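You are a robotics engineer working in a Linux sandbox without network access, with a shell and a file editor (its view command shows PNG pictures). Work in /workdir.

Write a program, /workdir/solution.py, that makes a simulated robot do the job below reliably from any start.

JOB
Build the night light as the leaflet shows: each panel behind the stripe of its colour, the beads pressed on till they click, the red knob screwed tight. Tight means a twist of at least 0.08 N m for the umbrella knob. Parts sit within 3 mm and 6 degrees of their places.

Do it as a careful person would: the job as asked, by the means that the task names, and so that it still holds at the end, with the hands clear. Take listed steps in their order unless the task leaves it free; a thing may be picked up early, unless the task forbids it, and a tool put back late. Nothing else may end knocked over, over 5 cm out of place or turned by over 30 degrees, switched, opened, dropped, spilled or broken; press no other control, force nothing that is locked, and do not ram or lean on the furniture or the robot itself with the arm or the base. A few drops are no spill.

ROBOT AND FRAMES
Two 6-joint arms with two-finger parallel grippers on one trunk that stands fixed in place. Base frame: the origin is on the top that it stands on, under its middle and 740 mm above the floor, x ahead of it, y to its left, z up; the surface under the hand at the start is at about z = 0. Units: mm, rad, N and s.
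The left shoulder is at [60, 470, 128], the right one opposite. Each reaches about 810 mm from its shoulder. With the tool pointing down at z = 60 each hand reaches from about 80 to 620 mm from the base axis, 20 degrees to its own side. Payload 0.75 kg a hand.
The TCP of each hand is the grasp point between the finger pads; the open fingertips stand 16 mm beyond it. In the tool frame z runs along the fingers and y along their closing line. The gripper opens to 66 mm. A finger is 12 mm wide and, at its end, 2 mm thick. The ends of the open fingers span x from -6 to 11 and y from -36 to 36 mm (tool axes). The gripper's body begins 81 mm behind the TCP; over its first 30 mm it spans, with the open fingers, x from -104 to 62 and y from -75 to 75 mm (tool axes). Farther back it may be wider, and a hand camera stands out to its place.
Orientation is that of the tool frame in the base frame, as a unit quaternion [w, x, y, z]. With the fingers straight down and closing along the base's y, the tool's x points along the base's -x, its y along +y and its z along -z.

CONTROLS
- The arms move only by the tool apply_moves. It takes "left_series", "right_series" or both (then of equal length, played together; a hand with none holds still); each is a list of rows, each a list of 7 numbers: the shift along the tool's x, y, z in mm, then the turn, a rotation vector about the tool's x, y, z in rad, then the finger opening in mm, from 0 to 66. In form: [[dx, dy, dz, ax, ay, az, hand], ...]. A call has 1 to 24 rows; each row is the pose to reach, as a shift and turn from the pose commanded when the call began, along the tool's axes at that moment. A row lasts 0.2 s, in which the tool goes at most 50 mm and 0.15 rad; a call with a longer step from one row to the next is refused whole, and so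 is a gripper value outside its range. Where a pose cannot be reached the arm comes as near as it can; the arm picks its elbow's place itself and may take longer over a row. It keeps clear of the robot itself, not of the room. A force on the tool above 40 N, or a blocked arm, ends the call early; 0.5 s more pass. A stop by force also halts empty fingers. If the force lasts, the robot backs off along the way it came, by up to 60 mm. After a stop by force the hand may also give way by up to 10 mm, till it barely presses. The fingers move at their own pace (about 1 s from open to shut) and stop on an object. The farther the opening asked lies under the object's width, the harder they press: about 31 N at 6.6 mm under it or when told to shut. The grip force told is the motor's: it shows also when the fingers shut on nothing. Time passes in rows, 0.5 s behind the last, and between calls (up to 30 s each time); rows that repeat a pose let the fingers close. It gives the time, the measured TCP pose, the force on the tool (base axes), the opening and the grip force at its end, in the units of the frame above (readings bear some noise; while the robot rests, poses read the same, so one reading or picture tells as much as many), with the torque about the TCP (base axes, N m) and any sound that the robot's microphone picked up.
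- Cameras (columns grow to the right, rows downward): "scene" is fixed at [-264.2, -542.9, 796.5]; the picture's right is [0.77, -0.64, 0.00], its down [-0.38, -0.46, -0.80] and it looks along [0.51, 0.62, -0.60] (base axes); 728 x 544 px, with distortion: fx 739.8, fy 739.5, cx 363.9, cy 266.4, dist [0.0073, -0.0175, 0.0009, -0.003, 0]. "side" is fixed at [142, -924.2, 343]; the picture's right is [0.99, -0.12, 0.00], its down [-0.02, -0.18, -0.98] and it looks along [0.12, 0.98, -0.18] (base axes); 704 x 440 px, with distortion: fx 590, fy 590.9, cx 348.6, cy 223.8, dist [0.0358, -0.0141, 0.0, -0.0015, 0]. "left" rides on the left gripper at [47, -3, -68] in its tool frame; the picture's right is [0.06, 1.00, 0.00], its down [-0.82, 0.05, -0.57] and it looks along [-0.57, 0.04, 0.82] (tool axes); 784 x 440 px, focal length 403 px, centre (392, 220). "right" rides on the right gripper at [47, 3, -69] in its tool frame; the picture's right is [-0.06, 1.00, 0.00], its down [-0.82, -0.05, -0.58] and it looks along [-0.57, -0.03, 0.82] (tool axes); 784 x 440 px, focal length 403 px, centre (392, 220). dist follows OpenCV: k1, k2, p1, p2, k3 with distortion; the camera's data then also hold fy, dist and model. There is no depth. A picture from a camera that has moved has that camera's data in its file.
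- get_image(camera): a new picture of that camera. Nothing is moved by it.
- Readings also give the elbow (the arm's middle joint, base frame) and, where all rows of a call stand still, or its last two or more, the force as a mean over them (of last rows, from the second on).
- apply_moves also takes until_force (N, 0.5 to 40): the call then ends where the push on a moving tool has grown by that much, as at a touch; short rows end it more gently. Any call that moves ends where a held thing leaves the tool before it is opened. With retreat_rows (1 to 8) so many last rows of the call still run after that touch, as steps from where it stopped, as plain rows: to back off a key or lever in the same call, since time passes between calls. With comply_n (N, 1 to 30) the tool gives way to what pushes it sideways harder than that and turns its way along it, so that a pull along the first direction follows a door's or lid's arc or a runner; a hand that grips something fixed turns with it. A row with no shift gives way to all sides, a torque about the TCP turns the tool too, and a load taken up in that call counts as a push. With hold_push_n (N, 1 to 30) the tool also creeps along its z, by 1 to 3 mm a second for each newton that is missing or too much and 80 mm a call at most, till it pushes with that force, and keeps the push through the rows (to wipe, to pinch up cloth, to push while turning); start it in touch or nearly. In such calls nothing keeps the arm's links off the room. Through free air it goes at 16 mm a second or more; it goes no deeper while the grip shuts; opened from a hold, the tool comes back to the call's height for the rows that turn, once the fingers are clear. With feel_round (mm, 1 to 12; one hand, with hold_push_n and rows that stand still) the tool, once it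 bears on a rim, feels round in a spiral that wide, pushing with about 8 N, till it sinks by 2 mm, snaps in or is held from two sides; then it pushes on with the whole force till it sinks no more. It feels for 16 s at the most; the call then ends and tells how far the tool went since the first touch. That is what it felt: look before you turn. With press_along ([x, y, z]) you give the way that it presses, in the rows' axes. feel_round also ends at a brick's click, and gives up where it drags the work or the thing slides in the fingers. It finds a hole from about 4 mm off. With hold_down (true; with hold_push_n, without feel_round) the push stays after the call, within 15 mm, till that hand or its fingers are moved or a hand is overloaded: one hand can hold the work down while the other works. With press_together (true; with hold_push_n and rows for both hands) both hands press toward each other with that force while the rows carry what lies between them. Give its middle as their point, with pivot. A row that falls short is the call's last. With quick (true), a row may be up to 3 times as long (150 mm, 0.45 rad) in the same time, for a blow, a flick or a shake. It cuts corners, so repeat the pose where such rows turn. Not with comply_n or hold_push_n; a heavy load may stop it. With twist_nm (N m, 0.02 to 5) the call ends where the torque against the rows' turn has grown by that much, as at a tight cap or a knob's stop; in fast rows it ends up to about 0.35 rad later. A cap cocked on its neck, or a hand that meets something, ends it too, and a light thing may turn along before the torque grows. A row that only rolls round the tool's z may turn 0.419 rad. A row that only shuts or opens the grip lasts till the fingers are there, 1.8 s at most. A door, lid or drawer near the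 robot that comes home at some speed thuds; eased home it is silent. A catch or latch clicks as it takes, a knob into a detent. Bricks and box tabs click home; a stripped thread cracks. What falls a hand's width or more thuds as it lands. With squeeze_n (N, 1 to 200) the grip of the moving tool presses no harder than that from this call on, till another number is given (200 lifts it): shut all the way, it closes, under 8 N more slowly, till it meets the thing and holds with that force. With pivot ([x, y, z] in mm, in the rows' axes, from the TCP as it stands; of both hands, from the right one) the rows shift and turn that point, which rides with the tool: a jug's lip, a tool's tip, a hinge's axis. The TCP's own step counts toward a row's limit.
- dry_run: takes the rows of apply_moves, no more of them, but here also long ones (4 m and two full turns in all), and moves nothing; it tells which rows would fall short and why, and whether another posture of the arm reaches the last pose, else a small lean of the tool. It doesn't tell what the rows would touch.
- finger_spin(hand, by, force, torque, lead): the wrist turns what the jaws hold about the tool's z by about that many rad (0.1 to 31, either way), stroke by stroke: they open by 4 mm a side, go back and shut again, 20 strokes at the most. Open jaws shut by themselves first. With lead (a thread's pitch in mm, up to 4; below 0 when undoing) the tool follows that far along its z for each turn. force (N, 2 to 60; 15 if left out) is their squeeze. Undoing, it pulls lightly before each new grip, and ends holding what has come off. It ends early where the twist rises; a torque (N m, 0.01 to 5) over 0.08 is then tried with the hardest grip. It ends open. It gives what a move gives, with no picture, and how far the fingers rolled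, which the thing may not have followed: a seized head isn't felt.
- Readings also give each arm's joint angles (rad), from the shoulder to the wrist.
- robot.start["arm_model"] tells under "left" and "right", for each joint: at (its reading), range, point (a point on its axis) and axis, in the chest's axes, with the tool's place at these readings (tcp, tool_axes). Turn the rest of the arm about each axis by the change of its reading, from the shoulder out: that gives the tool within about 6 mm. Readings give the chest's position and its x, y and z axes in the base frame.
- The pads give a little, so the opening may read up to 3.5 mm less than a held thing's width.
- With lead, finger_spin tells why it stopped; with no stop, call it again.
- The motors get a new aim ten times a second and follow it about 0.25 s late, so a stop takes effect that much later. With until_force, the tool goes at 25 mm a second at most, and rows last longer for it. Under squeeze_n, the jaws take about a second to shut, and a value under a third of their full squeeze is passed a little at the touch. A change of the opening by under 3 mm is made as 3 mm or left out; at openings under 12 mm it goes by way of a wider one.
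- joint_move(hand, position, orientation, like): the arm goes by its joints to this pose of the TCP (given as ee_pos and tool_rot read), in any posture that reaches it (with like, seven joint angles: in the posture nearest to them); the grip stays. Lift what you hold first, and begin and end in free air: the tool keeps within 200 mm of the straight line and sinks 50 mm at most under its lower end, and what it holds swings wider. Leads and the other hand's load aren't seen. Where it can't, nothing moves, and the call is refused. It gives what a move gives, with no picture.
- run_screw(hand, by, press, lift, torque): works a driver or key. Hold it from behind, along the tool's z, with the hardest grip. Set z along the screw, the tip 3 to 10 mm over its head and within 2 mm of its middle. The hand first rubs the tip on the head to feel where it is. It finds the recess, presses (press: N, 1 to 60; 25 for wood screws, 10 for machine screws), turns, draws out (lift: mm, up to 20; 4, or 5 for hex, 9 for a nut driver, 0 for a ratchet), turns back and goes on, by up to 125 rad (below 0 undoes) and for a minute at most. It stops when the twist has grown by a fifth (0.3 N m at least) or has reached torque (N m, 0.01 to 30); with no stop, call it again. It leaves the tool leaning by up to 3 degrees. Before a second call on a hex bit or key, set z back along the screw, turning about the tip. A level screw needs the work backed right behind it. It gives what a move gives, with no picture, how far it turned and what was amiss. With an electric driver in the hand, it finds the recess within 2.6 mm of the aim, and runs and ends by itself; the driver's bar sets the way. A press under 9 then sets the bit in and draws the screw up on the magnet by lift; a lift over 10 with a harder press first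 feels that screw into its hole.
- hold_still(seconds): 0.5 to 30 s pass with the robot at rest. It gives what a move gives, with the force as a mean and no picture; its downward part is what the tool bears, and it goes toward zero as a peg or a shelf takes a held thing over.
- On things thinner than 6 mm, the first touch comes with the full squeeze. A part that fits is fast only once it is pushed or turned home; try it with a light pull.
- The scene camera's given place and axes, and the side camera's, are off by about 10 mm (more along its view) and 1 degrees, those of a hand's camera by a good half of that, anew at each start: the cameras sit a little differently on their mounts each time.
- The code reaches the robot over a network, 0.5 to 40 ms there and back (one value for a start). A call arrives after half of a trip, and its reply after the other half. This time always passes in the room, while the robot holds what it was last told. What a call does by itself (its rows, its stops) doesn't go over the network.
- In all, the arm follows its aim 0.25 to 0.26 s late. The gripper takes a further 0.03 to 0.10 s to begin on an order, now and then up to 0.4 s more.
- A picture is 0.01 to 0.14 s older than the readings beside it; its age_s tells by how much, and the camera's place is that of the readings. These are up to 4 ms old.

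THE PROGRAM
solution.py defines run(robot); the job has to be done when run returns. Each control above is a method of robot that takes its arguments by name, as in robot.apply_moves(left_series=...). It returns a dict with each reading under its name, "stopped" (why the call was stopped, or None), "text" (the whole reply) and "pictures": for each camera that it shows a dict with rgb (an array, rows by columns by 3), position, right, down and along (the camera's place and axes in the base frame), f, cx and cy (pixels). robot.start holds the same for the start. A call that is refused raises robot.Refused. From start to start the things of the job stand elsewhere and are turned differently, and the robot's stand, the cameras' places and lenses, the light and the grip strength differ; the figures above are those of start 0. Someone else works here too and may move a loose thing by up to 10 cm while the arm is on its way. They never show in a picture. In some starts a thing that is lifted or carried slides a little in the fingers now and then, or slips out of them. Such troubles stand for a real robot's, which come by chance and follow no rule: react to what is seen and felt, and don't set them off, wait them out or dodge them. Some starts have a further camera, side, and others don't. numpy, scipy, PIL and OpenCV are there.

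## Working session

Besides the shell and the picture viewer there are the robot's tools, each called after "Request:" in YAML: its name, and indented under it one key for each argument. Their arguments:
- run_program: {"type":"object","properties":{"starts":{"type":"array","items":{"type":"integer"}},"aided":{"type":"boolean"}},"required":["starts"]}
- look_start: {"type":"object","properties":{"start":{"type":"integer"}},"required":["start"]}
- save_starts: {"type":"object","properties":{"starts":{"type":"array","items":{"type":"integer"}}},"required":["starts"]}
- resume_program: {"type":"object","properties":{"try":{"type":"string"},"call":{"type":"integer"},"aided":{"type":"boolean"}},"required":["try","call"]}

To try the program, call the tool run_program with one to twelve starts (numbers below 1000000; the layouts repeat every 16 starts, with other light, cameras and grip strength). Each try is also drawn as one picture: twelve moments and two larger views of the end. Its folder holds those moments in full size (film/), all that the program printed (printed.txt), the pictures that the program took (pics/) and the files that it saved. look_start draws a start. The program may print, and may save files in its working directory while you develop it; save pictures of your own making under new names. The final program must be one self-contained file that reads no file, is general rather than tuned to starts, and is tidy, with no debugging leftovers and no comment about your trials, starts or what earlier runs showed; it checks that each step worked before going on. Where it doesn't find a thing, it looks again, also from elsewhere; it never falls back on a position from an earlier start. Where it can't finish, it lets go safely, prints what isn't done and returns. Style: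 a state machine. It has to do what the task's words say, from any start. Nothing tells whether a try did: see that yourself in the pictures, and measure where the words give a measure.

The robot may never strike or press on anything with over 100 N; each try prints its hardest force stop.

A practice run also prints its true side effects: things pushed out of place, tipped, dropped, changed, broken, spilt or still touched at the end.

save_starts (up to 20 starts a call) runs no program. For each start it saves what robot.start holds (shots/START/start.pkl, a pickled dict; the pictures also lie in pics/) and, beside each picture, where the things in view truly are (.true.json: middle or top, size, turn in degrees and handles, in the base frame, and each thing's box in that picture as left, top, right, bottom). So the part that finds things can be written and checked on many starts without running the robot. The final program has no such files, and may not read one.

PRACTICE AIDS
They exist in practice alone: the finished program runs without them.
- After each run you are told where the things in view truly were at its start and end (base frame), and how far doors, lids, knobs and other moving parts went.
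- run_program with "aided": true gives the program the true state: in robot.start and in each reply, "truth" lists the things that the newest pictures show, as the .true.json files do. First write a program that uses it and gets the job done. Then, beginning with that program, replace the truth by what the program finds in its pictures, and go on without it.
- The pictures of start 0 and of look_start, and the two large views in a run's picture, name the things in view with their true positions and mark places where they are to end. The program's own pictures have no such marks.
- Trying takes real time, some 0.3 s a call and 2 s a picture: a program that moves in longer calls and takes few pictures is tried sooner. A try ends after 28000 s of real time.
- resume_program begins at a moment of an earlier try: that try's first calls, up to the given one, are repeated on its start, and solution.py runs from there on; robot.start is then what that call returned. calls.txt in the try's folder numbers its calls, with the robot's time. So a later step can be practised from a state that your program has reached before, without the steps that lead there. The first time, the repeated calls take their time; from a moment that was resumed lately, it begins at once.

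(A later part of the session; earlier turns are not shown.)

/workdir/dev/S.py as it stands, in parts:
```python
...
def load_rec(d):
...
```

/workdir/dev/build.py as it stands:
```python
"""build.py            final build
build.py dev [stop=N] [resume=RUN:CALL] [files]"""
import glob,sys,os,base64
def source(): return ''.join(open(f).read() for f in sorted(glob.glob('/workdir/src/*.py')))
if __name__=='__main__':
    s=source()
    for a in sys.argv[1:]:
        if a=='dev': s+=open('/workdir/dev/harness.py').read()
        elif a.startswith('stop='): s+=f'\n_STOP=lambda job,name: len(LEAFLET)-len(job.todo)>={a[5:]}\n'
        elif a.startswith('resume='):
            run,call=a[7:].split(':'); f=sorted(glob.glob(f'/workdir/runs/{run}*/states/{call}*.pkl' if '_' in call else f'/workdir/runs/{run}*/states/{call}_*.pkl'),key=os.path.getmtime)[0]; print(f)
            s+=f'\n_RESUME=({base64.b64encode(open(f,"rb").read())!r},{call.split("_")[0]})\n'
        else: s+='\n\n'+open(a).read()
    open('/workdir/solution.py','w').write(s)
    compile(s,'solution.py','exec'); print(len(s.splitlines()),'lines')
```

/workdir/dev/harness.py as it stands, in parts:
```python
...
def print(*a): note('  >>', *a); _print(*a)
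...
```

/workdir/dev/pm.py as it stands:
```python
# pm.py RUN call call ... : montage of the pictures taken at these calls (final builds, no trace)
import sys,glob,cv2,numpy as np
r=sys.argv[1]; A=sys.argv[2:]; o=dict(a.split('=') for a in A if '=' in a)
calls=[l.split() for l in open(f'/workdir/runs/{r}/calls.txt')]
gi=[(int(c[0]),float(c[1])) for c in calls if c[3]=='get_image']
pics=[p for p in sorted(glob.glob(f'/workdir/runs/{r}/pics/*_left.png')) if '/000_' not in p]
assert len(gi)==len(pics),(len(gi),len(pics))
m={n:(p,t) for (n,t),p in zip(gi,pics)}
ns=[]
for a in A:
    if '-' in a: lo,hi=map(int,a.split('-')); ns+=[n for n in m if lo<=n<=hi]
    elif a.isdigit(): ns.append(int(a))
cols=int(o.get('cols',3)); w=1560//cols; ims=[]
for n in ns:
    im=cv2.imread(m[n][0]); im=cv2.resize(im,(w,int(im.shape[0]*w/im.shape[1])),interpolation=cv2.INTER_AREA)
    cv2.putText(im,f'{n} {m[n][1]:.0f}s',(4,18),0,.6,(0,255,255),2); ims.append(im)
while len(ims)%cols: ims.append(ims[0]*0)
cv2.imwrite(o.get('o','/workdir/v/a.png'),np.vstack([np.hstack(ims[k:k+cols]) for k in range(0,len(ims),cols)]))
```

Request:
run_program:
  starts: [30016,61441,102402,160003,240004,320005,400006,480007,560008,640009,720010,800011]

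```text
start 30016: the program ran to its end; ended at 687 s after 606 calls; force stops 0; side effects: none; picture: runs/047_start30016/film.png
truly, at the start (base frame, mm): battery light middle [147.0, 48.0, 21.0], turned -29.0 degrees; corner post middle [222.0, 315.0, 64.0], turned -90.0 degrees; corner post middle [274.0, 315.0, 64.0], turned -90.0 degrees; corner post middle [326.0, 315.0, 64.0], turned -90.0 degrees; corner post middle [378.0, 315.0, 64.0], turned -90.0 degrees; side panel middle [321.0, 410.0, 48.0], turned -90.0 degrees; side panel middle [237.0, 410.0, 48.0], turned -90.0 degrees; side panel middle [363.0, 410.0, 48.0], turned -90.0 degrees; side panel middle [279.0, 410.0, 48.0], turned -90.0 degrees; roof plate middle [434.0, -50.0, 15.0], turned 43.0 degrees; cap bead middle [99.0, 237.0, 9.0], turned -3.0 degrees; cap bead middle [157.0, 247.0, 9.0], turned -117.0 degrees; cap bead middle [152.0, 171.0, 9.0], turned -55.0 degrees; cap bead middle [269.0, 21.0, 9.0], turned -111.0 degrees; umbrella knob middle [258.0, -86.0, 18.0], turned -98.0 degrees; night light base middle [300.0, 185.0, 9.0], turned -90.0 degrees
truly, at the end (base frame, mm): battery light middle [300.0, 186.0, 26.0], turned 0.0 degrees; corner post middle [343.0, 226.0, 66.0], turned -91.0 degrees; corner post middle [259.0, 228.0, 66.0], turned -91.0 degrees; corner post middle [258.0, 144.0, 66.0], turned -90.0 degrees; corner post middle [342.0, 142.0, 66.0], turned -90.0 degrees; side panel middle [342.0, 185.0, 63.0], turned 89.0 degrees; side panel middle [301.0, 227.0, 63.0], turned -1.0 degrees; side panel middle [300.0, 143.0, 63.0], turned -1.0 degrees; side panel middle [258.0, 186.0, 63.0], turned -90.0 degrees; roof plate middle [301.0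, 185.0, 123.0], turned 89.0 degrees; cap bead middle [259.0, 228.0, 123.0], turned 27.0 degrees; cap bead middle [342.0, 142.0, 123.0], turned -27.0 degrees; cap bead middle [258.0, 144.0, 123.0], turned -40.0 degrees; cap bead middle [343.0, 226.0, 123.0], turned -97.0 degrees; umbrella knob middle [301.0, 185.0, 147.0], turned -77.0 degrees; paint case middle [310.0, -445.0, 26.0], turned -90.0 degrees
The night light is built.

start 61441: the program ran to its end; ended at 703 s after 620 calls; force stops 0; side effects: none; picture: runs/047_start61441/film.png
truly, at the start (base frame, mm): battery light middle [105.0, 133.0, 21.0], turned 27.0 degrees; corner post middle [222.0, 315.0, 64.0], turned -90.0 degrees; corner post middle [274.0, 315.0, 64.0], turned -90.0 degrees; corner post middle [326.0, 315.0, 64.0], turned -90.0 degrees; corner post middle [378.0, 315.0, 64.0], turned -90.0 degrees; side panel middle [321.0, 410.0, 48.0], turned -90.0 degrees; side panel middle [237.0, 410.0, 48.0], turned -90.0 degrees; side panel middle [363.0, 410.0, 48.0], turned -90.0 degrees; side panel middle [279.0, 410.0, 48.0], turned -90.0 degrees; roof plate middle [386.0, -17.0, 15.0], turned 90.0 degrees; cap bead middle [155.0, 296.0, 9.0], turned -121.0 degrees; cap bead middle [178.0, 250.0, 9.0], turned 36.0 degrees; cap bead middle [182.0, 87.0, 9.0], turned -100.0 degrees; cap bead middle [165.0, 202.0, 9.0], turned 27.0 degrees; umbrella knob middle [161.0, -38.0, 18.0], turned -102.0 degrees; paint case middle [310.0, -445.0, 26.0], turned -90.0 degrees
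truly, at the end (base frame, mm): battery light middle [300.0, 184.0, 26.0], turned 74.0 degrees; corner post middle [343.0, 226.0, 66.0], turned -91.0 degrees; corner post middle [259.0, 228.0, 66.0], turned -91.0 degrees; corner post middle [257.0, 144.0, 66.0], turned -90.0 degrees; corner post middle [341.0, 142.0, 66.0], turned -91.0 degrees; side panel middle [342.0, 185.0, 63.0], turned -91.0 degrees; side panel middle [301.0, 227.0, 63.0], turned -1.0 degrees; side panel middle [300.0, 143.0, 63.0], turned -1.0 degrees; side panel middle [258.0, 186.0, 63.0], turned -91.0 degrees; roof plate middle [300.0, 186.0, 123.0], turned 89.0 degrees; cap bead middle [343.0, 226.0, 123.0], turned -93.0 degrees; cap bead middle [341.0, 142.0, 123.0], turned 125.0 degrees; cap bead middle [257.0, 144.0, 123.0], turned -84.0 degrees; cap bead middle [259.0, 228.0, 123.0], turned 119.0 degrees; umbrella knob middle [300.0, 186.0, 147.0], turned -61.0 degrees; paint case middle [310.0, -445.0, 26.0], turned -90.0 degrees
green panel, take: the part has shifted in the fingers
pink panel, take: the part has shifted in the fingers
The night light is built.

start 102402: the program ran to its end; ended at 638 s after 385 calls; force stops 0; side effects: none; picture: runs/047_start102402/film.png
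truly, at the start (base frame, mm): battery light middle [209.0, 111.0, 21.0], turned 148.0 degrees; corner post middle [222.0, 365.0, 64.0], turned -90.0 degrees; corner post middle [274.0, 365.0, 64.0], turned -90.0 degrees; corner post middle [326.0, 365.0, 64.0], turned -90.0 degrees; corner post middle [378.0, 365.0, 64.0], turned -90.0 degrees; side panel middle [321.0, 460.0, 48.0], turned -90.0 degrees; side panel middle [237.0, 460.0, 48.0], turned -90.0 degrees; side panel middle [363.0, 460.0, 48.0], turned -90.0 degrees; side panel middle [279.0, 460.0, 48.0], turned -90.0 degrees; roof plate middle [350.0, 13.0, 15.0], turned 24.0 degrees; cap bead middle [127.0, 343.0, 9.0], turned 121.0 degrees; cap bead middle [196.0, 266.0, 9.0], turned -102.0 degrees; cap bead middle [145.0, 197.0, 9.0], turned -96.0 degrees; cap bead middle [140.0, 259.0, 9.0], turned 72.0 degrees; umbrella knob middle [136.0, 40.0, 18.0], turned -103.0 degrees; paint case middle [310.0, -395.0, 26.0], turned -90.0 degrees
truly, at the end (base frame, mm): battery light middle [300.0, 235.0, 26.0], turned 178.0 degrees; corner post middle [341.0, 278.0, 66.0], turned -89.0 degrees; corner post middle [342.0, 194.0, 66.0], turned -90.0 degrees; corner post middle [257.0, 277.0, 66.0], turned -90.0 degrees; corner post middle [258.0, 193.0, 66.0], turned -180.0 degrees; side panel middle [342.0, 236.0, 63.0], turned 91.0 degrees; side panel middle [297.0, 390.0, 19.0], turned 117.0 degrees; side panel middle [363.0, 460.0, 48.0], turned -90.0 degrees; side panel middle [279.0, 461.0, 48.0], turned -90.0 degrees; roof plate middle [350.0, 13.0, 15.0], turned 24.0 degrees; cap bead middle [127.0, 343.0, 9.0], turned 121.0 degrees; cap bead middle [196.0, 266.0, 9.0], turned -102.0 degrees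; cap bead middle [145.0, 197.0, 9.0], turned -96.0 degrees; cap bead middle [140.0, 259.0, 9.0], turned 72.0 degrees; umbrella knob middle [136.0, 40.0, 18.0], turned -103.0 degrees; paint case middle [310.0, -395.0, 26.0], turned -90.0 degrees
green panel, choose: the part cannot be reached
green panel, insert: the part has shifted in the fingers
green panel, seek: the part is nowhere to be seen
green panel, seek: the part is nowhere to be seen
Not done: green panel, yellow panel, pink panel, roof, bead, bead, bead, bead, knob

start 160003: the program ran to its end; ended at 708 s after 634 calls; force stops 0; side effects: none; picture: runs/047_start160003/film.png
truly, at the start (base frame, mm): battery light middle [137.0, 156.0, 21.0], turned -86.0 degrees; corner post middle [222.0, 315.0, 64.0], turned -90.0 degrees; corner post middle [274.0, 315.0, 64.0], turned -90.0 degrees; corner post middle [326.0, 315.0, 64.0], turned -90.0 degrees; corner post middle [378.0, 315.0, 64.0], turned -90.0 degrees; side panel middle [321.0, 410.0, 48.0], turned -90.0 degrees; side panel middle [237.0, 410.0, 48.0], turned -90.0 degrees; side panel middle [363.0, 410.0, 48.0], turned -90.0 degrees; side panel middle [279.0, 410.0, 48.0], turned -90.0 degrees; roof plate middle [360.0, -39.0, 15.0], turned -38.0 degrees; cap bead middle [138.0, 293.0, 9.0], turned 159.0 degrees; cap bead middle [176.0, 253.0, 9.0], turned -82.0 degrees; cap bead middle [183.0, 148.0, 9.0], turned -63.0 degrees; cap bead middle [184.0, 105.0, 9.0], turned -95.0 degrees; umbrella knob middle [223.0, 37.0, 18.0], turned -109.0 degrees; paint case middle [310.0, -445.0, 26.0], turned -90.0 degrees
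truly, at the end (base frame, mm): battery light middle [301.0, 185.0, 26.0], turned -57.0 degrees; corner post middle [343.0, 226.0, 66.0], turned -91.0 degrees; corner post middle [259.0, 228.0, 66.0], turned -90.0 degrees; corner post middle [258.0, 144.0, 66.0], turned -90.0 degrees; corner post middle [342.0, 142.0, 66.0], turned -91.0 degrees; side panel middle [342.0, 185.0, 63.0], turned 90.0 degrees; side panel middle [301.0, 227.0, 63.0], turned -1.0 degrees; side panel middle [300.0, 143.0, 63.0], turned -1.0 degrees; side panel middle [258.0, 186.0, 63.0], turned -90.0 degrees; roof plate middle [301.0, 185.0, 123.0], turned 0.0 degrees; cap bead middle [343.0, 226.0, 123.0], turned -174.0 degrees; cap bead middle [258.0, 144.0, 123.0], turned -5.0 degrees; cap bead middle [342.0, 142.0, 123.0], turned -13.0 degrees; cap bead middle [259.0, 228.0, 123.0], turned -36.0 degrees; umbrella knob middle [301.0, 185.0, 147.0], turned -91.0 degrees; paint case middle [310.0, -445.0, 26.0], turned -90.0 degrees
green panel, bring: the part has shifted in the fingers
The night light is built.

start 240004: the program ran to its end; ended at 655 s after 566 calls; force stops 0; side effects: none; picture: runs/047_start240004/film.png
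truly, at the start (base frame, mm): battery light middle [107.0, 82.0, 21.0], turned -42.0 degrees; corner post middle [222.0, 315.0, 64.0], turned -90.0 degrees; corner post middle [274.0, 315.0, 64.0], turned -90.0 degrees; corner post middle [326.0, 315.0, 64.0], turned -90.0 degrees; corner post middle [378.0, 315.0, 64.0], turned -90.0 degrees; side panel middle [321.0, 410.0, 48.0], turned -90.0 degrees; side panel middle [237.0, 410.0, 48.0], turned -90.0 degrees; side panel middle [363.0, 410.0, 48.0], turned -90.0 degrees; side panel middle [279.0, 410.0, 48.0], turned -90.0 degrees; roof plate middle [355.0, -53.0, 15.0], turned -103.0 degrees; cap bead middle [162.0, 251.0, 9.0], turned -113.0 degrees; cap bead middle [152.0, 144.0, 9.0], turned 88.0 degrees; cap bead middle [293.0, 78.0, 9.0], turned -87.0 degrees; cap bead middle [177.0, 61.0, 9.0], turned -84.0 degrees; umbrella knob middle [208.0, 6.0, 18.0], turned -100.0 degrees; paint case middle [310.0, -445.0, 26.0], turned -90.0 degrees
truly, at the end (base frame, mm): battery light middle [300.0, 185.0, 26.0], turned -59.0 degrees; corner post middle [343.0, 226.0, 66.0], turned -91.0 degrees; corner post middle [259.0, 228.0, 66.0], turned -90.0 degrees; corner post middle [257.0, 144.0, 66.0], turned -90.0 degrees; corner post middle [342.0, 143.0, 66.0], turned -91.0 degrees; side panel middle [342.0, 185.0, 63.0], turned 90.0 degrees; side panel middle [301.0, 227.0, 63.0], turned -1.0 degrees; side panel middle [300.0, 143.0, 63.0], turned -1.0 degrees; side panel middle [258.0, 186.0, 63.0], turned -91.0 degrees; roof plate middle [301.0, 186.0, 123.0], turned -91.0 degrees; cap bead middle [257.0, 144.0, 123.0], turned -39.0 degrees; cap bead middle [259.0, 228.0, 123.0], turned 117.0 degrees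; cap bead middle [342.0, 143.0, 123.0], turned -86.0 degrees; cap bead middle [343.0, 226.0, 123.0], turned -56.0 degrees; umbrella knob middle [301.0, 186.0, 147.0], turned -76.0 degrees; paint case middle [310.0, -445.0, 26.0], turned -90.0 degrees
The night light is built.

start 320005: the program ran to its end; ended at 696 s after 605 calls; force stops 0; side effects: none; picture: runs/047_start320005/film.png
truly, at the start (base frame, mm): battery light middle [142.0, 75.0, 21.0], turned -85.0 degrees; corner post middle [222.0, 315.0, 64.0], turned -90.0 degrees; corner post middle [274.0, 315.0, 64.0], turned -90.0 degrees; corner post middle [326.0, 315.0, 64.0], turned -90.0 degrees; corner post middle [378.0, 315.0, 64.0], turned -90.0 degrees; side panel middle [321.0, 410.0, 48.0], turned -90.0 degrees; side panel middle [237.0, 410.0, 48.0], turned -90.0 degrees; side panel middle [363.0, 410.0, 48.0], turned -90.0 degrees; side panel middle [279.0, 410.0, 48.0], turned -90.0 degrees; roof plate middle [476.0, -53.0, 15.0], turned -103.0 degrees; cap bead middle [138.0, 249.0, 9.0], turned -83.0 degrees; cap bead middle [177.0, 236.0, 9.0], turned -61.0 degrees; cap bead middle [148.0, 165.0, 9.0], turned 156.0 degrees; cap bead middle [268.0, 71.0, 9.0], turned -82.0 degrees; umbrella knob middle [225.0, -12.0, 18.0], turned 126.0 degrees; paint case middle [310.0, -445.0, 26.0], turned -90.0 degrees
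truly, at the end (base frame, mm): battery light middle [301.0, 185.0, 26.0], turned -57.0 degrees; corner post middle [342.0, 227.0, 66.0], turned -91.0 degrees; corner post middle [258.0, 227.0, 66.0], turned -90.0 degrees; corner post middle [258.0, 143.0, 66.0], turned -90.0 degrees; corner post middle [342.0, 143.0, 66.0], turned -91.0 degrees; side panel middle [342.0, 185.0, 63.0], turned 90.0 degrees; side panel middle [301.0, 227.0, 63.0], turned -180.0 degrees; side panel middle [300.0, 143.0, 63.0], turned 0.0 degrees; side panel middle [258.0, 186.0, 63.0], turned -90.0 degrees; roof plate middle [300.0, 185.0, 123.0], turned -90.0 degrees; cap bead middle [342.0, 143.0, 123.0], turned -49.0 degrees; cap bead middle [258.0, 227.0, 123.0], turned 28.0 degrees; cap bead middle [342.0, 227.0, 123.0], turned -175.0 degrees; cap bead middle [258.0, 143.0, 123.0], turned -69.0 degrees; umbrella knob middle [300.0, 185.0, 147.0], turned 150.0 degrees; paint case middle [310.0, -445.0, 26.0], turned -90.0 degrees
bead, take: the part is not between the fingers
The night light is built.

start 400006: the program ran to its end; ended at 682 s after 575 calls; force stops 0; side effects: none; picture: runs/047_start400006/film.png
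truly, at the start (base frame, mm): battery light middle [135.0, 112.0, 21.0], turned -79.0 degrees; corner post middle [222.0, 315.0, 64.0], turned -90.0 degrees; corner post middle [274.0, 315.0, 64.0], turned -90.0 degrees; corner post middle [326.0, 315.0, 64.0], turned -90.0 degrees; corner post middle [378.0, 315.0, 64.0], turned -90.0 degrees; side panel middle [321.0, 410.0, 48.0], turned -90.0 degrees; side panel middle [237.0, 410.0, 48.0], turned -90.0 degrees; side panel middle [363.0, 410.0, 48.0], turned -90.0 degrees; side panel middle [279.0, 410.0, 48.0], turned -90.0 degrees; roof plate middle [313.0, -85.0, 15.0], turned -80.0 degrees; cap bead middle [139.0, 195.0, 9.0], turned 108.0 degrees; cap bead middle [157.0, 231.0, 9.0], turned 12.0 degrees; cap bead middle [294.0, 48.0, 9.0], turned -105.0 degrees; cap bead middle [205.0, 39.0, 9.0], turned -70.0 degrees; umbrella knob middle [144.0, 32.0, 18.0], turned 157.0 degrees; paint case middle [310.0, -445.0, 26.0], turned -90.0 degrees
truly, at the end (base frame, mm): battery light middle [301.0, 185.0, 26.0], turned -50.0 degrees; corner post middle [343.0, 226.0, 66.0], turned -91.0 degrees; corner post middle [259.0, 228.0, 66.0], turned -90.0 degrees; corner post middle [257.0, 144.0, 66.0], turned -90.0 degrees; corner post middle [341.0, 142.0, 66.0], turned -91.0 degrees; side panel middle [342.0, 185.0, 63.0], turned 89.0 degrees; side panel middle [301.0, 227.0, 63.0], turned 179.0 degrees; side panel middle [300.0, 143.0, 63.0], turned -1.0 degrees; side panel middle [258.0, 186.0, 63.0], turned 89.0 degrees; roof plate middle [301.0, 185.0, 123.0], turned -91.0 degrees; cap bead middle [343.0, 226.0, 123.0], turned 136.0 degrees; cap bead middle [257.0, 144.0, 123.0], turned 27.0 degrees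; cap bead middle [341.0, 142.0, 123.0], turned -89.0 degrees; cap bead middle [259.0, 228.0, 123.0], turned -57.0 degrees; umbrella knob middle [301.0, 185.0, 147.0], turned -167.0 degrees; paint case middle [310.0, -445.0, 26.0], turned -90.0 degrees
The night light is built.

start 480007: the program ran to its end; ended at 699 s after 592 calls; force stops 0; side effects: none; picture: runs/047_start480007/film.png
truly, at the start (base frame, mm): battery light middle [125.0, 131.0, 21.0], turned -89.0 degrees; corner post middle [222.0, 315.0, 64.0], turned -90.0 degrees; corner post middle [274.0, 315.0, 64.0], turned -90.0 degrees; corner post middle [326.0, 315.0, 64.0], turned -90.0 degrees; corner post middle [378.0, 315.0, 64.0], turned -90.0 degrees; side panel middle [321.0, 410.0, 48.0], turned -90.0 degrees; side panel middle [237.0, 410.0, 48.0], turned -90.0 degrees; side panel middle [363.0, 410.0, 48.0], turned -90.0 degrees; side panel middle [279.0, 410.0, 48.0], turned -90.0 degrees; roof plate middle [446.0, -35.0, 15.0], turned -154.0 degrees; cap bead middle [188.0, 392.0, 9.0], turned 152.0 degrees; cap bead middle [149.0, 198.0, 9.0], turned -128.0 degrees; cap bead middle [159.0, 254.0, 9.0], turned -93.0 degrees; cap bead middle [268.0, 15.0, 9.0], turned -110.0 degrees; umbrella knob middle [130.0, 54.0, 18.0], turned -81.0 degrees; night light base middle [300.0, 185.0, 9.0], turned -90.0 degrees
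truly, at the end (base frame, mm): battery light middle [301.0, 185.0, 26.0], turned -60.0 degrees; corner post middle [343.0, 226.0, 66.0], turned -91.0 degrees; corner post middle [259.0, 228.0, 66.0], turned -91.0 degrees; corner post middle [258.0, 144.0, 66.0], turned -90.0 degrees; corner post middle [342.0, 143.0, 66.0], turned -91.0 degrees; side panel middle [342.0, 185.0, 63.0], turned 89.0 degrees; side panel middle [301.0, 227.0, 63.0], turned -1.0 degrees; side panel middle [300.0, 143.0, 63.0], turned -1.0 degrees; side panel middle [258.0, 186.0, 63.0], turned -91.0 degrees; roof plate middle [301.0, 186.0, 123.0], turned 179.0 degrees; cap bead middle [259.0, 228.0, 123.0], turned 136.0 degrees; cap bead middle [258.0, 144.0, 123.0], turned -113.0 degrees; cap bead middle [342.0, 143.0, 123.0], turned -4.0 degrees; cap bead middle [343.0, 226.0, 123.0], turned -82.0 degrees; umbrella knob middle [301.0, 186.0, 147.0], turned -62.0 degrees; paint case middle [310.0, -445.0, 26.0], turned -90.0 degrees
The night light is built.

start 560008: the program ran to its end; ended at 695 s after 613 calls; force stops 0; side effects: none; picture: runs/047_start560008/film.png
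truly, at the start (base frame, mm): battery light middle [153.0, 63.0, 21.0], turned -114.0 degrees; corner post middle [222.0, 315.0, 64.0], turned -90.0 degrees; corner post middle [274.0, 315.0, 64.0], turned -90.0 degrees; corner post middle [326.0, 315.0, 64.0], turned -90.0 degrees; corner post middle [378.0, 315.0, 64.0], turned -90.0 degrees; side panel middle [321.0, 410.0, 48.0], turned -90.0 degrees; side panel middle [237.0, 410.0, 48.0], turned -90.0 degrees; side panel middle [363.0, 410.0, 48.0], turned -90.0 degrees; side panel middle [279.0, 410.0, 48.0], turned -90.0 degrees; roof plate middle [470.0, -54.0, 15.0], turned -176.0 degrees; cap bead middle [86.0, 279.0, 9.0], turned 115.0 degrees; cap bead middle [162.0, 242.0, 9.0], turned -73.0 degrees; cap bead middle [162.0, 176.0, 9.0], turned -123.0 degrees; cap bead middle [263.0, 10.0, 9.0], turned 86.0 degrees; umbrella knob middle [217.0, -48.0, 18.0], turned -70.0 degrees; paint case middle [310.0, -445.0, 26.0], turned -90.0 degrees
truly, at the end (base frame, mm): battery light middle [300.0, 186.0, 26.0], turned -111.0 degrees; corner post middle [343.0, 226.0, 66.0], turned -91.0 degrees; corner post middle [259.0, 228.0, 66.0], turned -89.0 degrees; corner post middle [258.0, 144.0, 66.0], turned -91.0 degrees; corner post middle [342.0, 142.0, 66.0], turned -91.0 degrees; side panel middle [342.0, 185.0, 63.0], turned 90.0 degrees; side panel middle [301.0, 227.0, 63.0], turned 0.0 degrees; side panel middle [300.0, 143.0, 63.0], turned 0.0 degrees; side panel middle [258.0, 185.0, 63.0], turned -90.0 degrees; roof plate middle [301.0, 185.0, 123.0], turned 179.0 degrees; cap bead middle [259.0, 228.0, 123.0], turned 144.0 degrees; cap bead middle [342.0, 142.0, 123.0], turned 15.0 degrees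; cap bead middle [257.0, 144.0, 123.0], turned -49.0 degrees; cap bead middle [343.0, 226.0, 123.0], turned 114.0 degrees; umbrella knob middle [301.0, 185.0, 147.0], turned -43.0 degrees; paint case middle [310.0, -445.0, 26.0], turned -90.0 degrees
The night light is built.

start 640009: the program ran to its end; ended at 695 s after 587 calls; force stops 0; side effects: none; picture: runs/047_start640009/film.png
truly, at the start (base frame, mm): battery light middle [232.0, 54.0, 21.0], turned -83.0 degrees; corner post middle [222.0, 315.0, 64.0], turned -90.0 degrees; corner post middle [274.0, 315.0, 64.0], turned -90.0 degrees; corner post middle [326.0, 315.0, 64.0], turned -90.0 degrees; corner post middle [378.0, 315.0, 64.0], turned -90.0 degrees; side panel middle [321.0, 410.0, 48.0], turned -90.0 degrees; side panel middle [237.0, 410.0, 48.0], turned -90.0 degrees; side panel middle [363.0, 410.0, 48.0], turned -90.0 degrees; side panel middle [279.0, 410.0, 48.0], turned -90.0 degrees; roof plate middle [376.0, -70.0, 15.0], turned 37.0 degrees; cap bead middle [110.0, 193.0, 9.0], turned 155.0 degrees; cap bead middle [167.0, 225.0, 9.0], turned -86.0 degrees; cap bead middle [198.0, 262.0, 9.0], turned -104.0 degrees; cap bead middle [185.0, 110.0, 9.0], turned -64.0 degrees; umbrella knob middle [141.0, 42.0, 18.0], turned -126.0 degrees; paint case middle [310.0, -445.0, 26.0], turned -90.0 degrees
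truly, at the end (base frame, mm): battery light middle [300.0, 185.0, 26.0], turned -66.0 degrees; corner post middle [343.0, 226.0, 66.0], turned -91.0 degrees; corner post middle [259.0, 228.0, 66.0], turned -91.0 degrees; corner post middle [257.0, 144.0, 66.0], turned -91.0 degrees; corner post middle [342.0, 142.0, 66.0], turned -90.0 degrees; side panel middle [342.0, 185.0, 63.0], turned 90.0 degrees; side panel middle [301.0, 227.0, 63.0], turned -1.0 degrees; side panel middle [300.0, 143.0, 63.0], turned 0.0 degrees; side panel middle [258.0, 186.0, 63.0], turned -91.0 degrees; roof plate middle [300.0, 185.0, 123.0], turned 90.0 degrees; cap bead middle [343.0, 226.0, 123.0], turned -176.0 degrees; cap bead middle [259.0, 228.0, 123.0], turned -13.0 degrees; cap bead middle [342.0, 142.0, 123.0], turned -73.0 degrees; cap bead middle [257.0, 144.0, 123.0], turned -21.0 degrees; umbrella knob middle [300.0, 185.0, 147.0], turned -105.0 degrees; paint case middle [310.0, -445.0, 26.0], turned -90.0 degrees
pink panel, bring: the part has shifted in the fingers
knob, bring: the part has shifted in the fingers
The night light is built.

start 720010: the program ran to its end; ended at 701 s after 613 calls; force stops 0; side effects: none; picture: runs/047_start720010/film.png
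truly, at the start (base frame, mm): battery light middle [124.0, 168.0, 21.0], turned -108.0 degrees; corner post middle [222.0, 315.0, 64.0], turned -90.0 degrees; corner post middle [274.0, 315.0, 64.0], turned -90.0 degrees; corner post middle [326.0, 315.0, 64.0], turned -90.0 degrees; corner post middle [378.0, 315.0, 64.0], turned -90.0 degrees; side panel middle [321.0, 410.0, 48.0], turned -90.0 degrees; side panel middle [237.0, 410.0, 48.0], turned -90.0 degrees; side panel middle [363.0, 410.0, 48.0], turned -90.0 degrees; side panel middle [279.0, 410.0, 48.0], turned -90.0 degrees; roof plate middle [360.0, -44.0, 15.0], turned -160.0 degrees; cap bead middle [115.0, 260.0, 9.0], turned -126.0 degrees; cap bead middle [173.0, 252.0, 9.0], turned -101.0 degrees; cap bead middle [137.0, 222.0, 9.0], turned 76.0 degrees; cap bead middle [170.0, 90.0, 9.0], turned -79.0 degrees; umbrella knob middle [211.0, -13.0, 18.0], turned -95.0 degrees; paint case middle [310.0, -445.0, 26.0], turned -90.0 degrees
truly, at the end (base frame, mm): battery light middle [300.0, 185.0, 26.0], turned -80.0 degrees; corner post middle [343.0, 226.0, 66.0], turned -91.0 degrees; corner post middle [259.0, 228.0, 66.0], turned -91.0 degrees; corner post middle [257.0, 144.0, 66.0], turned -91.0 degrees; corner post middle [342.0, 142.0, 66.0], turned -90.0 degrees; side panel middle [342.0, 185.0, 63.0], turned -91.0 degrees; side panel middle [301.0, 227.0, 63.0], turned -1.0 degrees; side panel middle [300.0, 143.0, 63.0], turned -1.0 degrees; side panel middle [258.0, 186.0, 63.0], turned -91.0 degrees; roof plate middle [300.0, 185.0, 123.0], turned 180.0 degrees; cap bead middle [343.0, 226.0, 123.0], turned -97.0 degrees; cap bead middle [341.0, 142.0, 123.0], turned -26.0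 degrees; cap bead middle [259.0, 228.0, 123.0], turned 105.0 degrees; cap bead middle [257.0, 144.0, 123.0], turned -64.0 degrees; umbrella knob middle [300.0, 185.0, 147.0], turned -60.0 degrees; paint case middle [310.0, -445.0, 26.0], turned -90.0 degrees
pink panel, bring: the part has shifted in the fingers
The night light is built.

start 800011: the program ran to its end; ended at 668 s after 570 calls; force stops 0; side effects: none; picture: runs/047_start800011/film.png
truly, at the start (base frame, mm): battery light middle [137.0, 110.0, 21.0], turned -60.0 degrees; corner post middle [222.0, 315.0, 64.0], turned -90.0 degrees; corner post middle [274.0, 315.0, 64.0], turned -90.0 degrees; corner post middle [326.0, 315.0, 64.0], turned -90.0 degrees; corner post middle [378.0, 315.0, 64.0], turned -90.0 degrees; side panel middle [321.0, 410.0, 48.0], turned -90.0 degrees; side panel middle [237.0, 410.0, 48.0], turned -90.0 degrees; side panel middle [363.0, 410.0, 48.0], turned -90.0 degrees; side panel middle [279.0, 410.0, 48.0], turned -90.0 degrees; roof plate middle [345.0, -11.0, 15.0], turned -16.0 degrees; cap bead middle [156.0, 245.0, 9.0], turned -54.0 degrees; cap bead middle [196.0, 246.0, 9.0], turned -70.0 degrees; cap bead middle [153.0, 181.0, 9.0], turned 96.0 degrees; cap bead middle [208.0, 81.0, 9.0], turned -88.0 degrees; umbrella knob middle [226.0, 28.0, 18.0], turned -80.0 degrees; paint case middle [310.0, -445.0, 26.0], turned -90.0 degrees
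truly, at the end (base frame, mm): battery light middle [300.0, 185.0, 26.0], turned -15.0 degrees; corner post middle [343.0, 226.0, 66.0], turned -91.0 degrees; corner post middle [259.0, 228.0, 66.0], turned -91.0 degrees; corner post middle [257.0, 144.0, 66.0], turned -91.0 degrees; corner post middle [341.0, 142.0, 66.0], turned -91.0 degrees; side panel middle [342.0, 184.0, 63.0], turned 89.0 degrees; side panel middle [302.0, 227.0, 63.0], turned -2.0 degrees; side panel middle [300.0, 143.0, 63.0], turned -1.0 degrees; side panel middle [258.0, 186.0, 63.0], turned -91.0 degrees; roof plate middle [300.0, 185.0, 123.0], turned -1.0 degrees; cap bead middle [259.0, 228.0, 123.0], turned -40.0 degrees; cap bead middle [341.0, 142.0, 123.0], turned -70.0 degrees; cap bead middle [343.0, 226.0, 123.0], turned 125.0 degrees; cap bead middle [257.0, 144.0, 123.0], turned -74.0 degrees; umbrella knob middle [300.0, 185.0, 147.0], turned -60.0 degrees; paint case middle [310.0, -445.0, 26.0], turned -90.0 degrees
The night light is built.
```

View /workdir/runs/047_start102402/film.png

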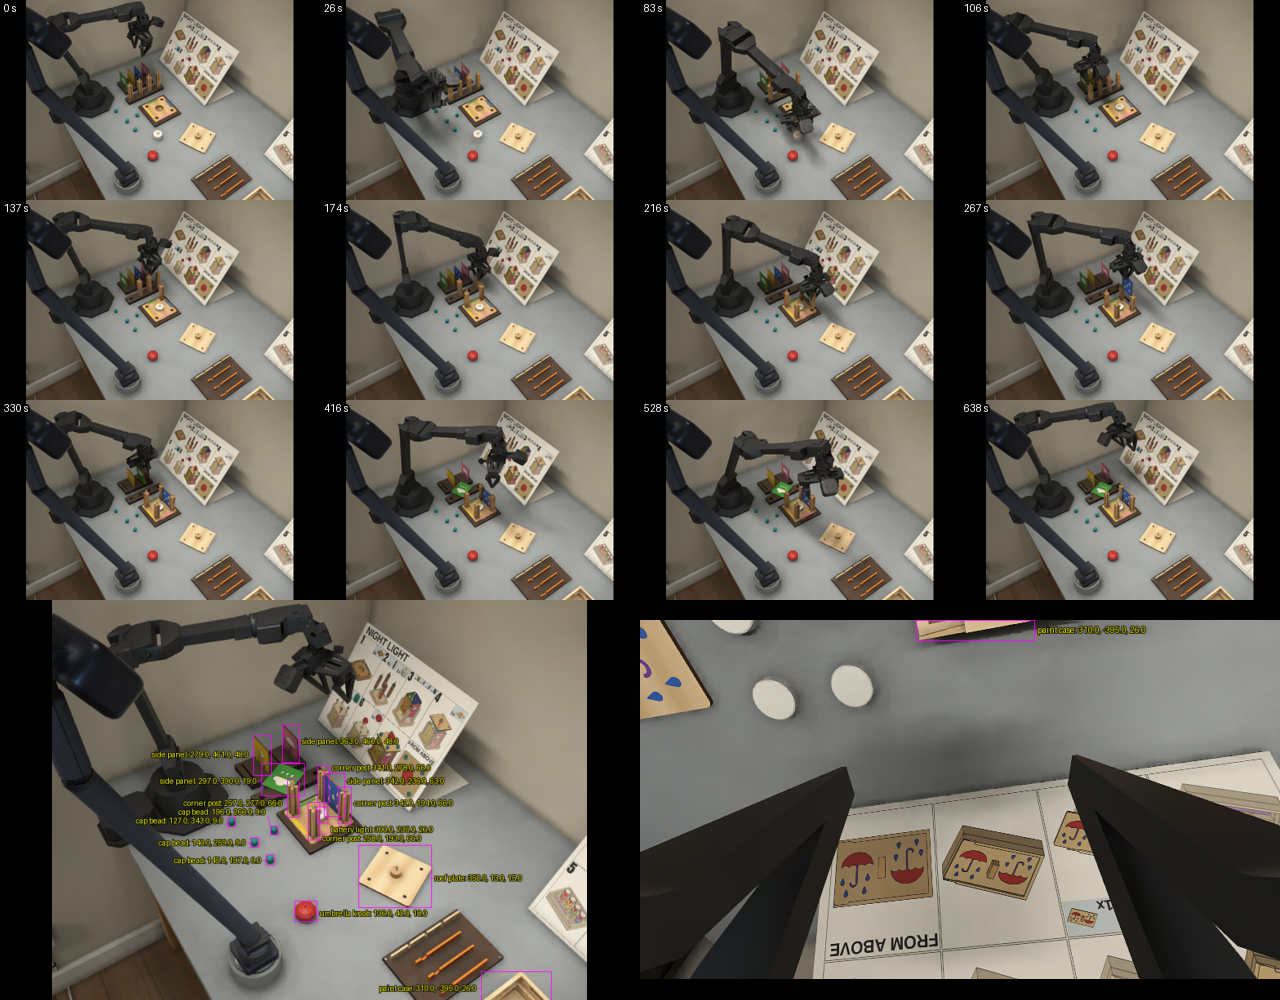

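```bash
cd /workdir; awk '$1>195 && $1<300 {printf "%s(%d)%s ",$1,$2,substr($4,1,1)}' runs/047_start102402/calls.txt; python3 dev/pm.py 047_start102402 210-290 cols=5
```

```text
196(241)j 197(241)g 198(242)a 199(242)g 200(243)a 201(243)g 202(245)a 203(245)g 204(246)a 205(246)g 206(253)a 207(258)a 208(259)a 209(259)j 210(259)g 211(261)a 212(262)a 213(262)g 214(263)a 215(264)a 216(264)g 217(265)a 218(265)g 219(266)a 220(266)g 221(269)a 222(270)a 223(270)g 224(273)a 225(275)a 226(275)g 227(278)a 228(278)g 229(278)a 230(280)a 231(281)a 232(281)g 233(285)a 234(286)j 235(286)g 236(287)a 237(291)a 238(292)j 239(292)g 240(294)a 241(295)j 242(295)g 243(296)a 244(296)g 245(297)a 246(297)g 247(298)a 248(298)g 249(300)a 250(300)g 251(307)a 252(308)j 253(308)g 254(310)a 255(311)a 256(311)g 257(312)a 258(313)a 259(313)g 260(315)a 261(316)a 262(316)g 263(317)a 264(318)a 265(318)g 266(320)a 267(320)g 268(322)a 269(322)g 270(323)a 271(324)a 272(324)g 273(329)a 274(330)j 275(330)g 276(333)a 277(333)a 278(334)a 279(335)a 280(338)a 281(338)j 282(338)g 283(343)a 284(343)j 285(343)g 286(348)a 287(348)j 288(348)g 289(353)a 290(354)j 291(354)g 292(359)a 293(359)j 294(359)g 295(366)a 296(367)j 297(367)g 298(374)a 299(376)a 
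```

View /workdir/v/a.png

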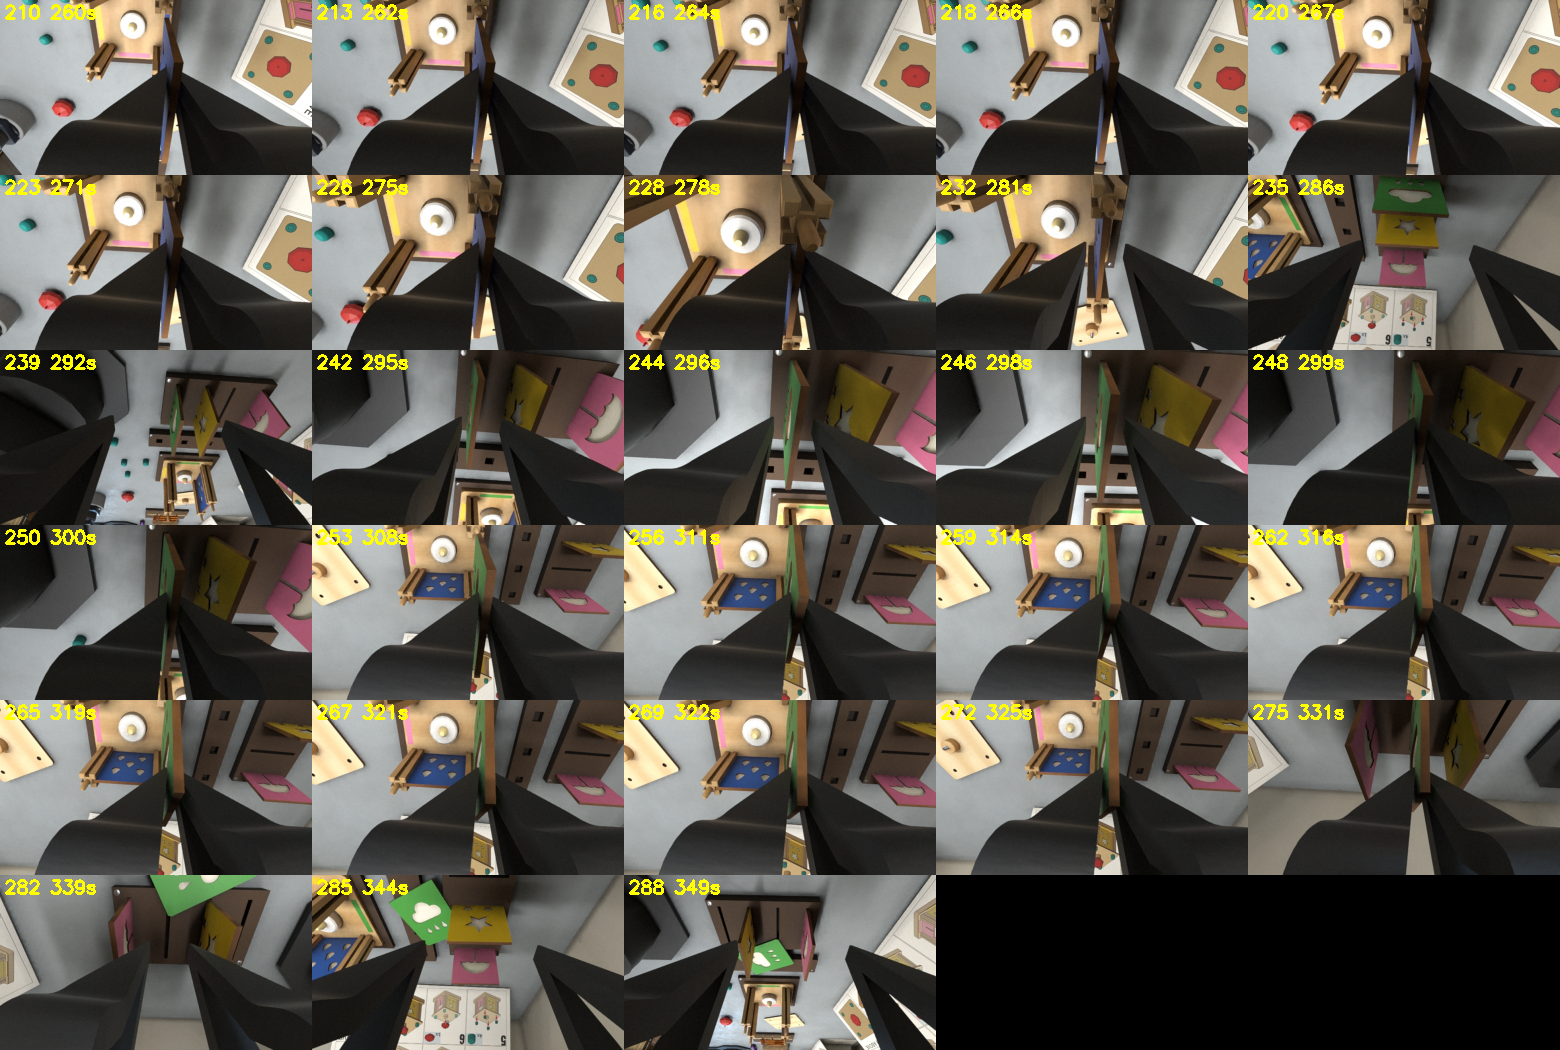

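```bash
cd /workdir && python3 dev/build.py dev
```

```text
2092 lines
```

Request:
run_program:
  starts: [102402]

```text
start 102402: the program ran to its end; ended at 676 s after 587 calls; force stops 0; side effects: none; picture: runs/048_start102402/film.png
truly, at the start (base frame, mm): battery light middle [209.0, 111.0, 21.0], turned 148.0 degrees; corner post middle [222.0, 365.0, 64.0], turned -90.0 degrees; corner post middle [274.0, 365.0, 64.0], turned -90.0 degrees; corner post middle [326.0, 365.0, 64.0], turned -90.0 degrees; corner post middle [378.0, 365.0, 64.0], turned -90.0 degrees; side panel middle [321.0, 460.0, 48.0], turned -90.0 degrees; side panel middle [237.0, 460.0, 48.0], turned -90.0 degrees; side panel middle [363.0, 460.0, 48.0], turned -90.0 degrees; side panel middle [279.0, 460.0, 48.0], turned -90.0 degrees; roof plate middle [350.0, 13.0, 15.0], turned 24.0 degrees; cap bead middle [127.0, 343.0, 9.0], turned 121.0 degrees; cap bead middle [196.0, 266.0, 9.0], turned -102.0 degrees; cap bead middle [145.0, 197.0, 9.0], turned -96.0 degrees; cap bead middle [140.0, 259.0, 9.0], turned 72.0 degrees; umbrella knob middle [136.0, 40.0, 18.0], turned -103.0 degrees; paint case middle [310.0, -395.0, 26.0], turned -90.0 degrees
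truly, at the end (base frame, mm): battery light middle [300.0, 235.0, 26.0], turned 178.0 degrees; corner post middle [343.0, 276.0, 66.0], turned -91.0 degrees; corner post middle [259.0, 278.0, 66.0], turned -89.0 degrees; corner post middle [258.0, 194.0, 66.0], turned -90.0 degrees; corner post middle [342.0, 192.0, 66.0], turned -91.0 degrees; side panel middle [342.0, 235.0, 63.0], turned 90.0 degrees; side panel middle [302.0, 277.0, 63.0], turned -1.0 degrees; side panel middle [300.0, 193.0, 63.0], turned 179.0 degrees; side panel middle [258.0, 236.0, 63.0], turned -91.0 degrees; roof plate middle [301.0, 235.0, 123.0], turned 90.0 degrees; cap bead middle [258.0, 194.0, 123.0], turned 136.0 degrees; cap bead middle [342.0, 192.0, 123.0], turned -88.0 degrees; cap bead middle [343.0, 276.0, 123.0], turned -52.0 degrees; cap bead middle [259.0, 278.0, 123.0], turned 102.0 degrees; umbrella knob middle [301.0, 235.0, 147.0], turned -61.0 degrees; paint case middle [310.0, -395.0, 26.0], turned -90.0 degrees
The night light is built.
left 0 calls 587 sim 675.8 real 845
```

```bash
cd /workdir/dev && cat build.py; cat ../runs/047_start102402/pics/003_left.json; grep -E "^plate|^==" ../runs/048_start102402/trace.txt | head -8 | cut -c1-700; python3 - <<'E'
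from S import *
R=load_rec('048_start102402')
for n in (0,1,2,3): print(R[n][0],{k:(v if k not in('pictures','text','arm_model') else '..') for k,v in R[n][2].items() if not k.startswith('right')}, {k:v for k,v in R[n][2].get('pictures',{}).get('left',{}).items() if k!='rgb'})
E
```

```text
"""build.py            final build
build.py dev [stop=N] [resume=RUN:CALL] [files]"""
import glob,sys,os,base64
def source(): return ''.join(open(f).read() for f in sorted(glob.glob('/workdir/src/*.py')))
if __name__=='__main__':
    s=source()
    for a in sys.argv[1:]:
        if a=='dev': s+=open('/workdir/dev/harness.py').read()
        elif a.startswith('stop='): s+=f'\n_STOP=lambda job,name: len(LEAFLET)-len(job.todo)>={a[5:]}\n'
        elif a.startswith('resume='):
            run,call=a[7:].split(':'); f=sorted(glob.glob(f'/workdir/runs/{run}*/states/{call}*.pkl' if '_' in call else f'/workdir/runs/{run}*/states/{call}_*.pkl'),key=os.path.getmtime)[0]; print(f)
            s+=f'\n_RESUME=({base64.b64encode(open(f,"rb").read())!r},{call.split("_")[0]})\n'
        else: s+='\n\n'+open(a).read()
    open('/workdir/solution.py','w').write(s)
    compile(s,'solution.py','exec'); print(len(s.splitlines()),'lines')
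== 0 t=0 real=0 start light 0
plate [294.61 239.    18.  ] 0.8251673860759352 [('light', [205.0, 114.0]), ('post', [267.0, 369.0]), ('post', [319.0, 369.0]), ('post', [215.0, 368.0]), ('post', [371.0, 370.0]), ('blue panel', [312.0, 464.0]), ('green panel', [229.0, 462.0]), ('yellow panel', [271.0, 464.0]), ('pink panel', [355.0, 465.0]), ('roof', [348.0, 18.0]), ('bead', [120.0, 345.0]), ('bead', [135.0, 261.0]), ('bead', [190.0, 268.0]), ('bead', [141.0, 199.0]), ('knob', [134.0, 42.0])]
== 32 t=49 real=59 choose light 0
== 32 t=49 real=61 approach light 0
== 35 t=74 real=71 take light 0
== 43 t=79 real=77 bring light 0
== 46 t=84 real=82 line_up light 0
== 49 t=86 real=84 insert light 0
start {'stopped': None, 'text': '..', 'time_s': 0.0, 'left_ee_pos': [308.6, 410.1, 241.8], 'left_tool_rot': [-0.006, 0.001, 1.0, 0.003], 'left_contact_force': [-0.2, 0.6, 0.2], 'left_moment': [0.0, 0.0, 0.03], 'left_finger_gap': 66.0, 'left_gripper_force': 0.0, 'left_joint angles': [0.237, -0.332, 0.0, 1.868, -0.002, 1.618, 0.236], 'left_elbow': [20.0, 480.2, 430.8], 'chest position': [-0.0, -0.1, 128.2], 'chest axes': [[1.0, 0.0, 0.0], [0.0, 1.0, 0.0], [0.0, 0.0, 1.0]], 'pictures': '..', 'arm_model': '..'} {'position': array([263. , 407.2, 312.1]), 'right': array([-0.06,  1.  ,  0.  ]), 'down': array([0.82, 0.05, 0.57]), 'along': array([ 0.56,  0.04, -0.82]), 'f': 403.4, 'cx': 392.0, 'cy': 220.0, 'age_s': 0.101}
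joint_move {'stopped': None, 'text': '..', 'time_s': 1.6, 'left_ee_pos': [291.0, 330.3, 251.2], 'left_tool_rot': [0.0, 0.641, 0.767, 0.0], 'left_contact_force': [-2.3, 3.0, -2.9], 'left_moment': [0.06, -0.03, -0.01], 'left_finger_gap': 66.0, 'left_gripper_force': 0.2, 'left_joint angles': [0.543, -0.293, 0.0, 1.803, 0.0, 1.632, -0.848], 'left_elbow': [35.1, 485.1, 431.9], 'chest position': [-0.0, -0.1, 128.2], 'chest axes': [[1.0, 0.0, 0.0], [0.0, 1.0, 0.0], [0.0, 0.0, 1.0]], 'pictures': '..'} {}
get_image {'stopped': None, 'text': '..', 'taken': '', 'pictures': '..'} {'position': array([280.6, 376.2, 320.7]), 'right': array([0.97, 0.24, 0.  ]), 'down': array([ 0.19, -0.79,  0.58]), 'along': array([ 0.14, -0.56, -0.82]), 'f': 403.4, 'cx': 392.0, 'cy': 220.0, 'age_s': 0.108, 'file': '/workdir/runs/048_start102402/pics/002_left.png'}
apply_moves {'stopped': None, 'text': '..', 'time_s': 5.3, 'left_ee_pos': [327.7, 161.5, 154.0], 'left_tool_rot': [-0.223, 0.937, 0.253, 0.09], 'left_contact_force': [-4.3, 6.9, -1.3], 'left_moment': [-0.19, 0.0, -0.03], 'left_finger_gap': 66.0, 'left_gripper_force': 0.1, 'left_joint angles': [1.002, 0.431, 0.0, 1.29, -0.311, 1.796, -1.625], 'left_elbow': [156.9, 319.0, 375.9], "left joints allow a turn about the tool's z of": [1.396, -4.538], 'chest position': [-0.0, -0.1, 128.2], 'chest axes': [[1.0, 0.0, 0.0], [0.0, 1.0, 0.0], [0.0, 0.0, 1.0]], 'pictures': '..'} {}cat: ../runs/047_start102402/pics/003_left.json: No such file or directory
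```

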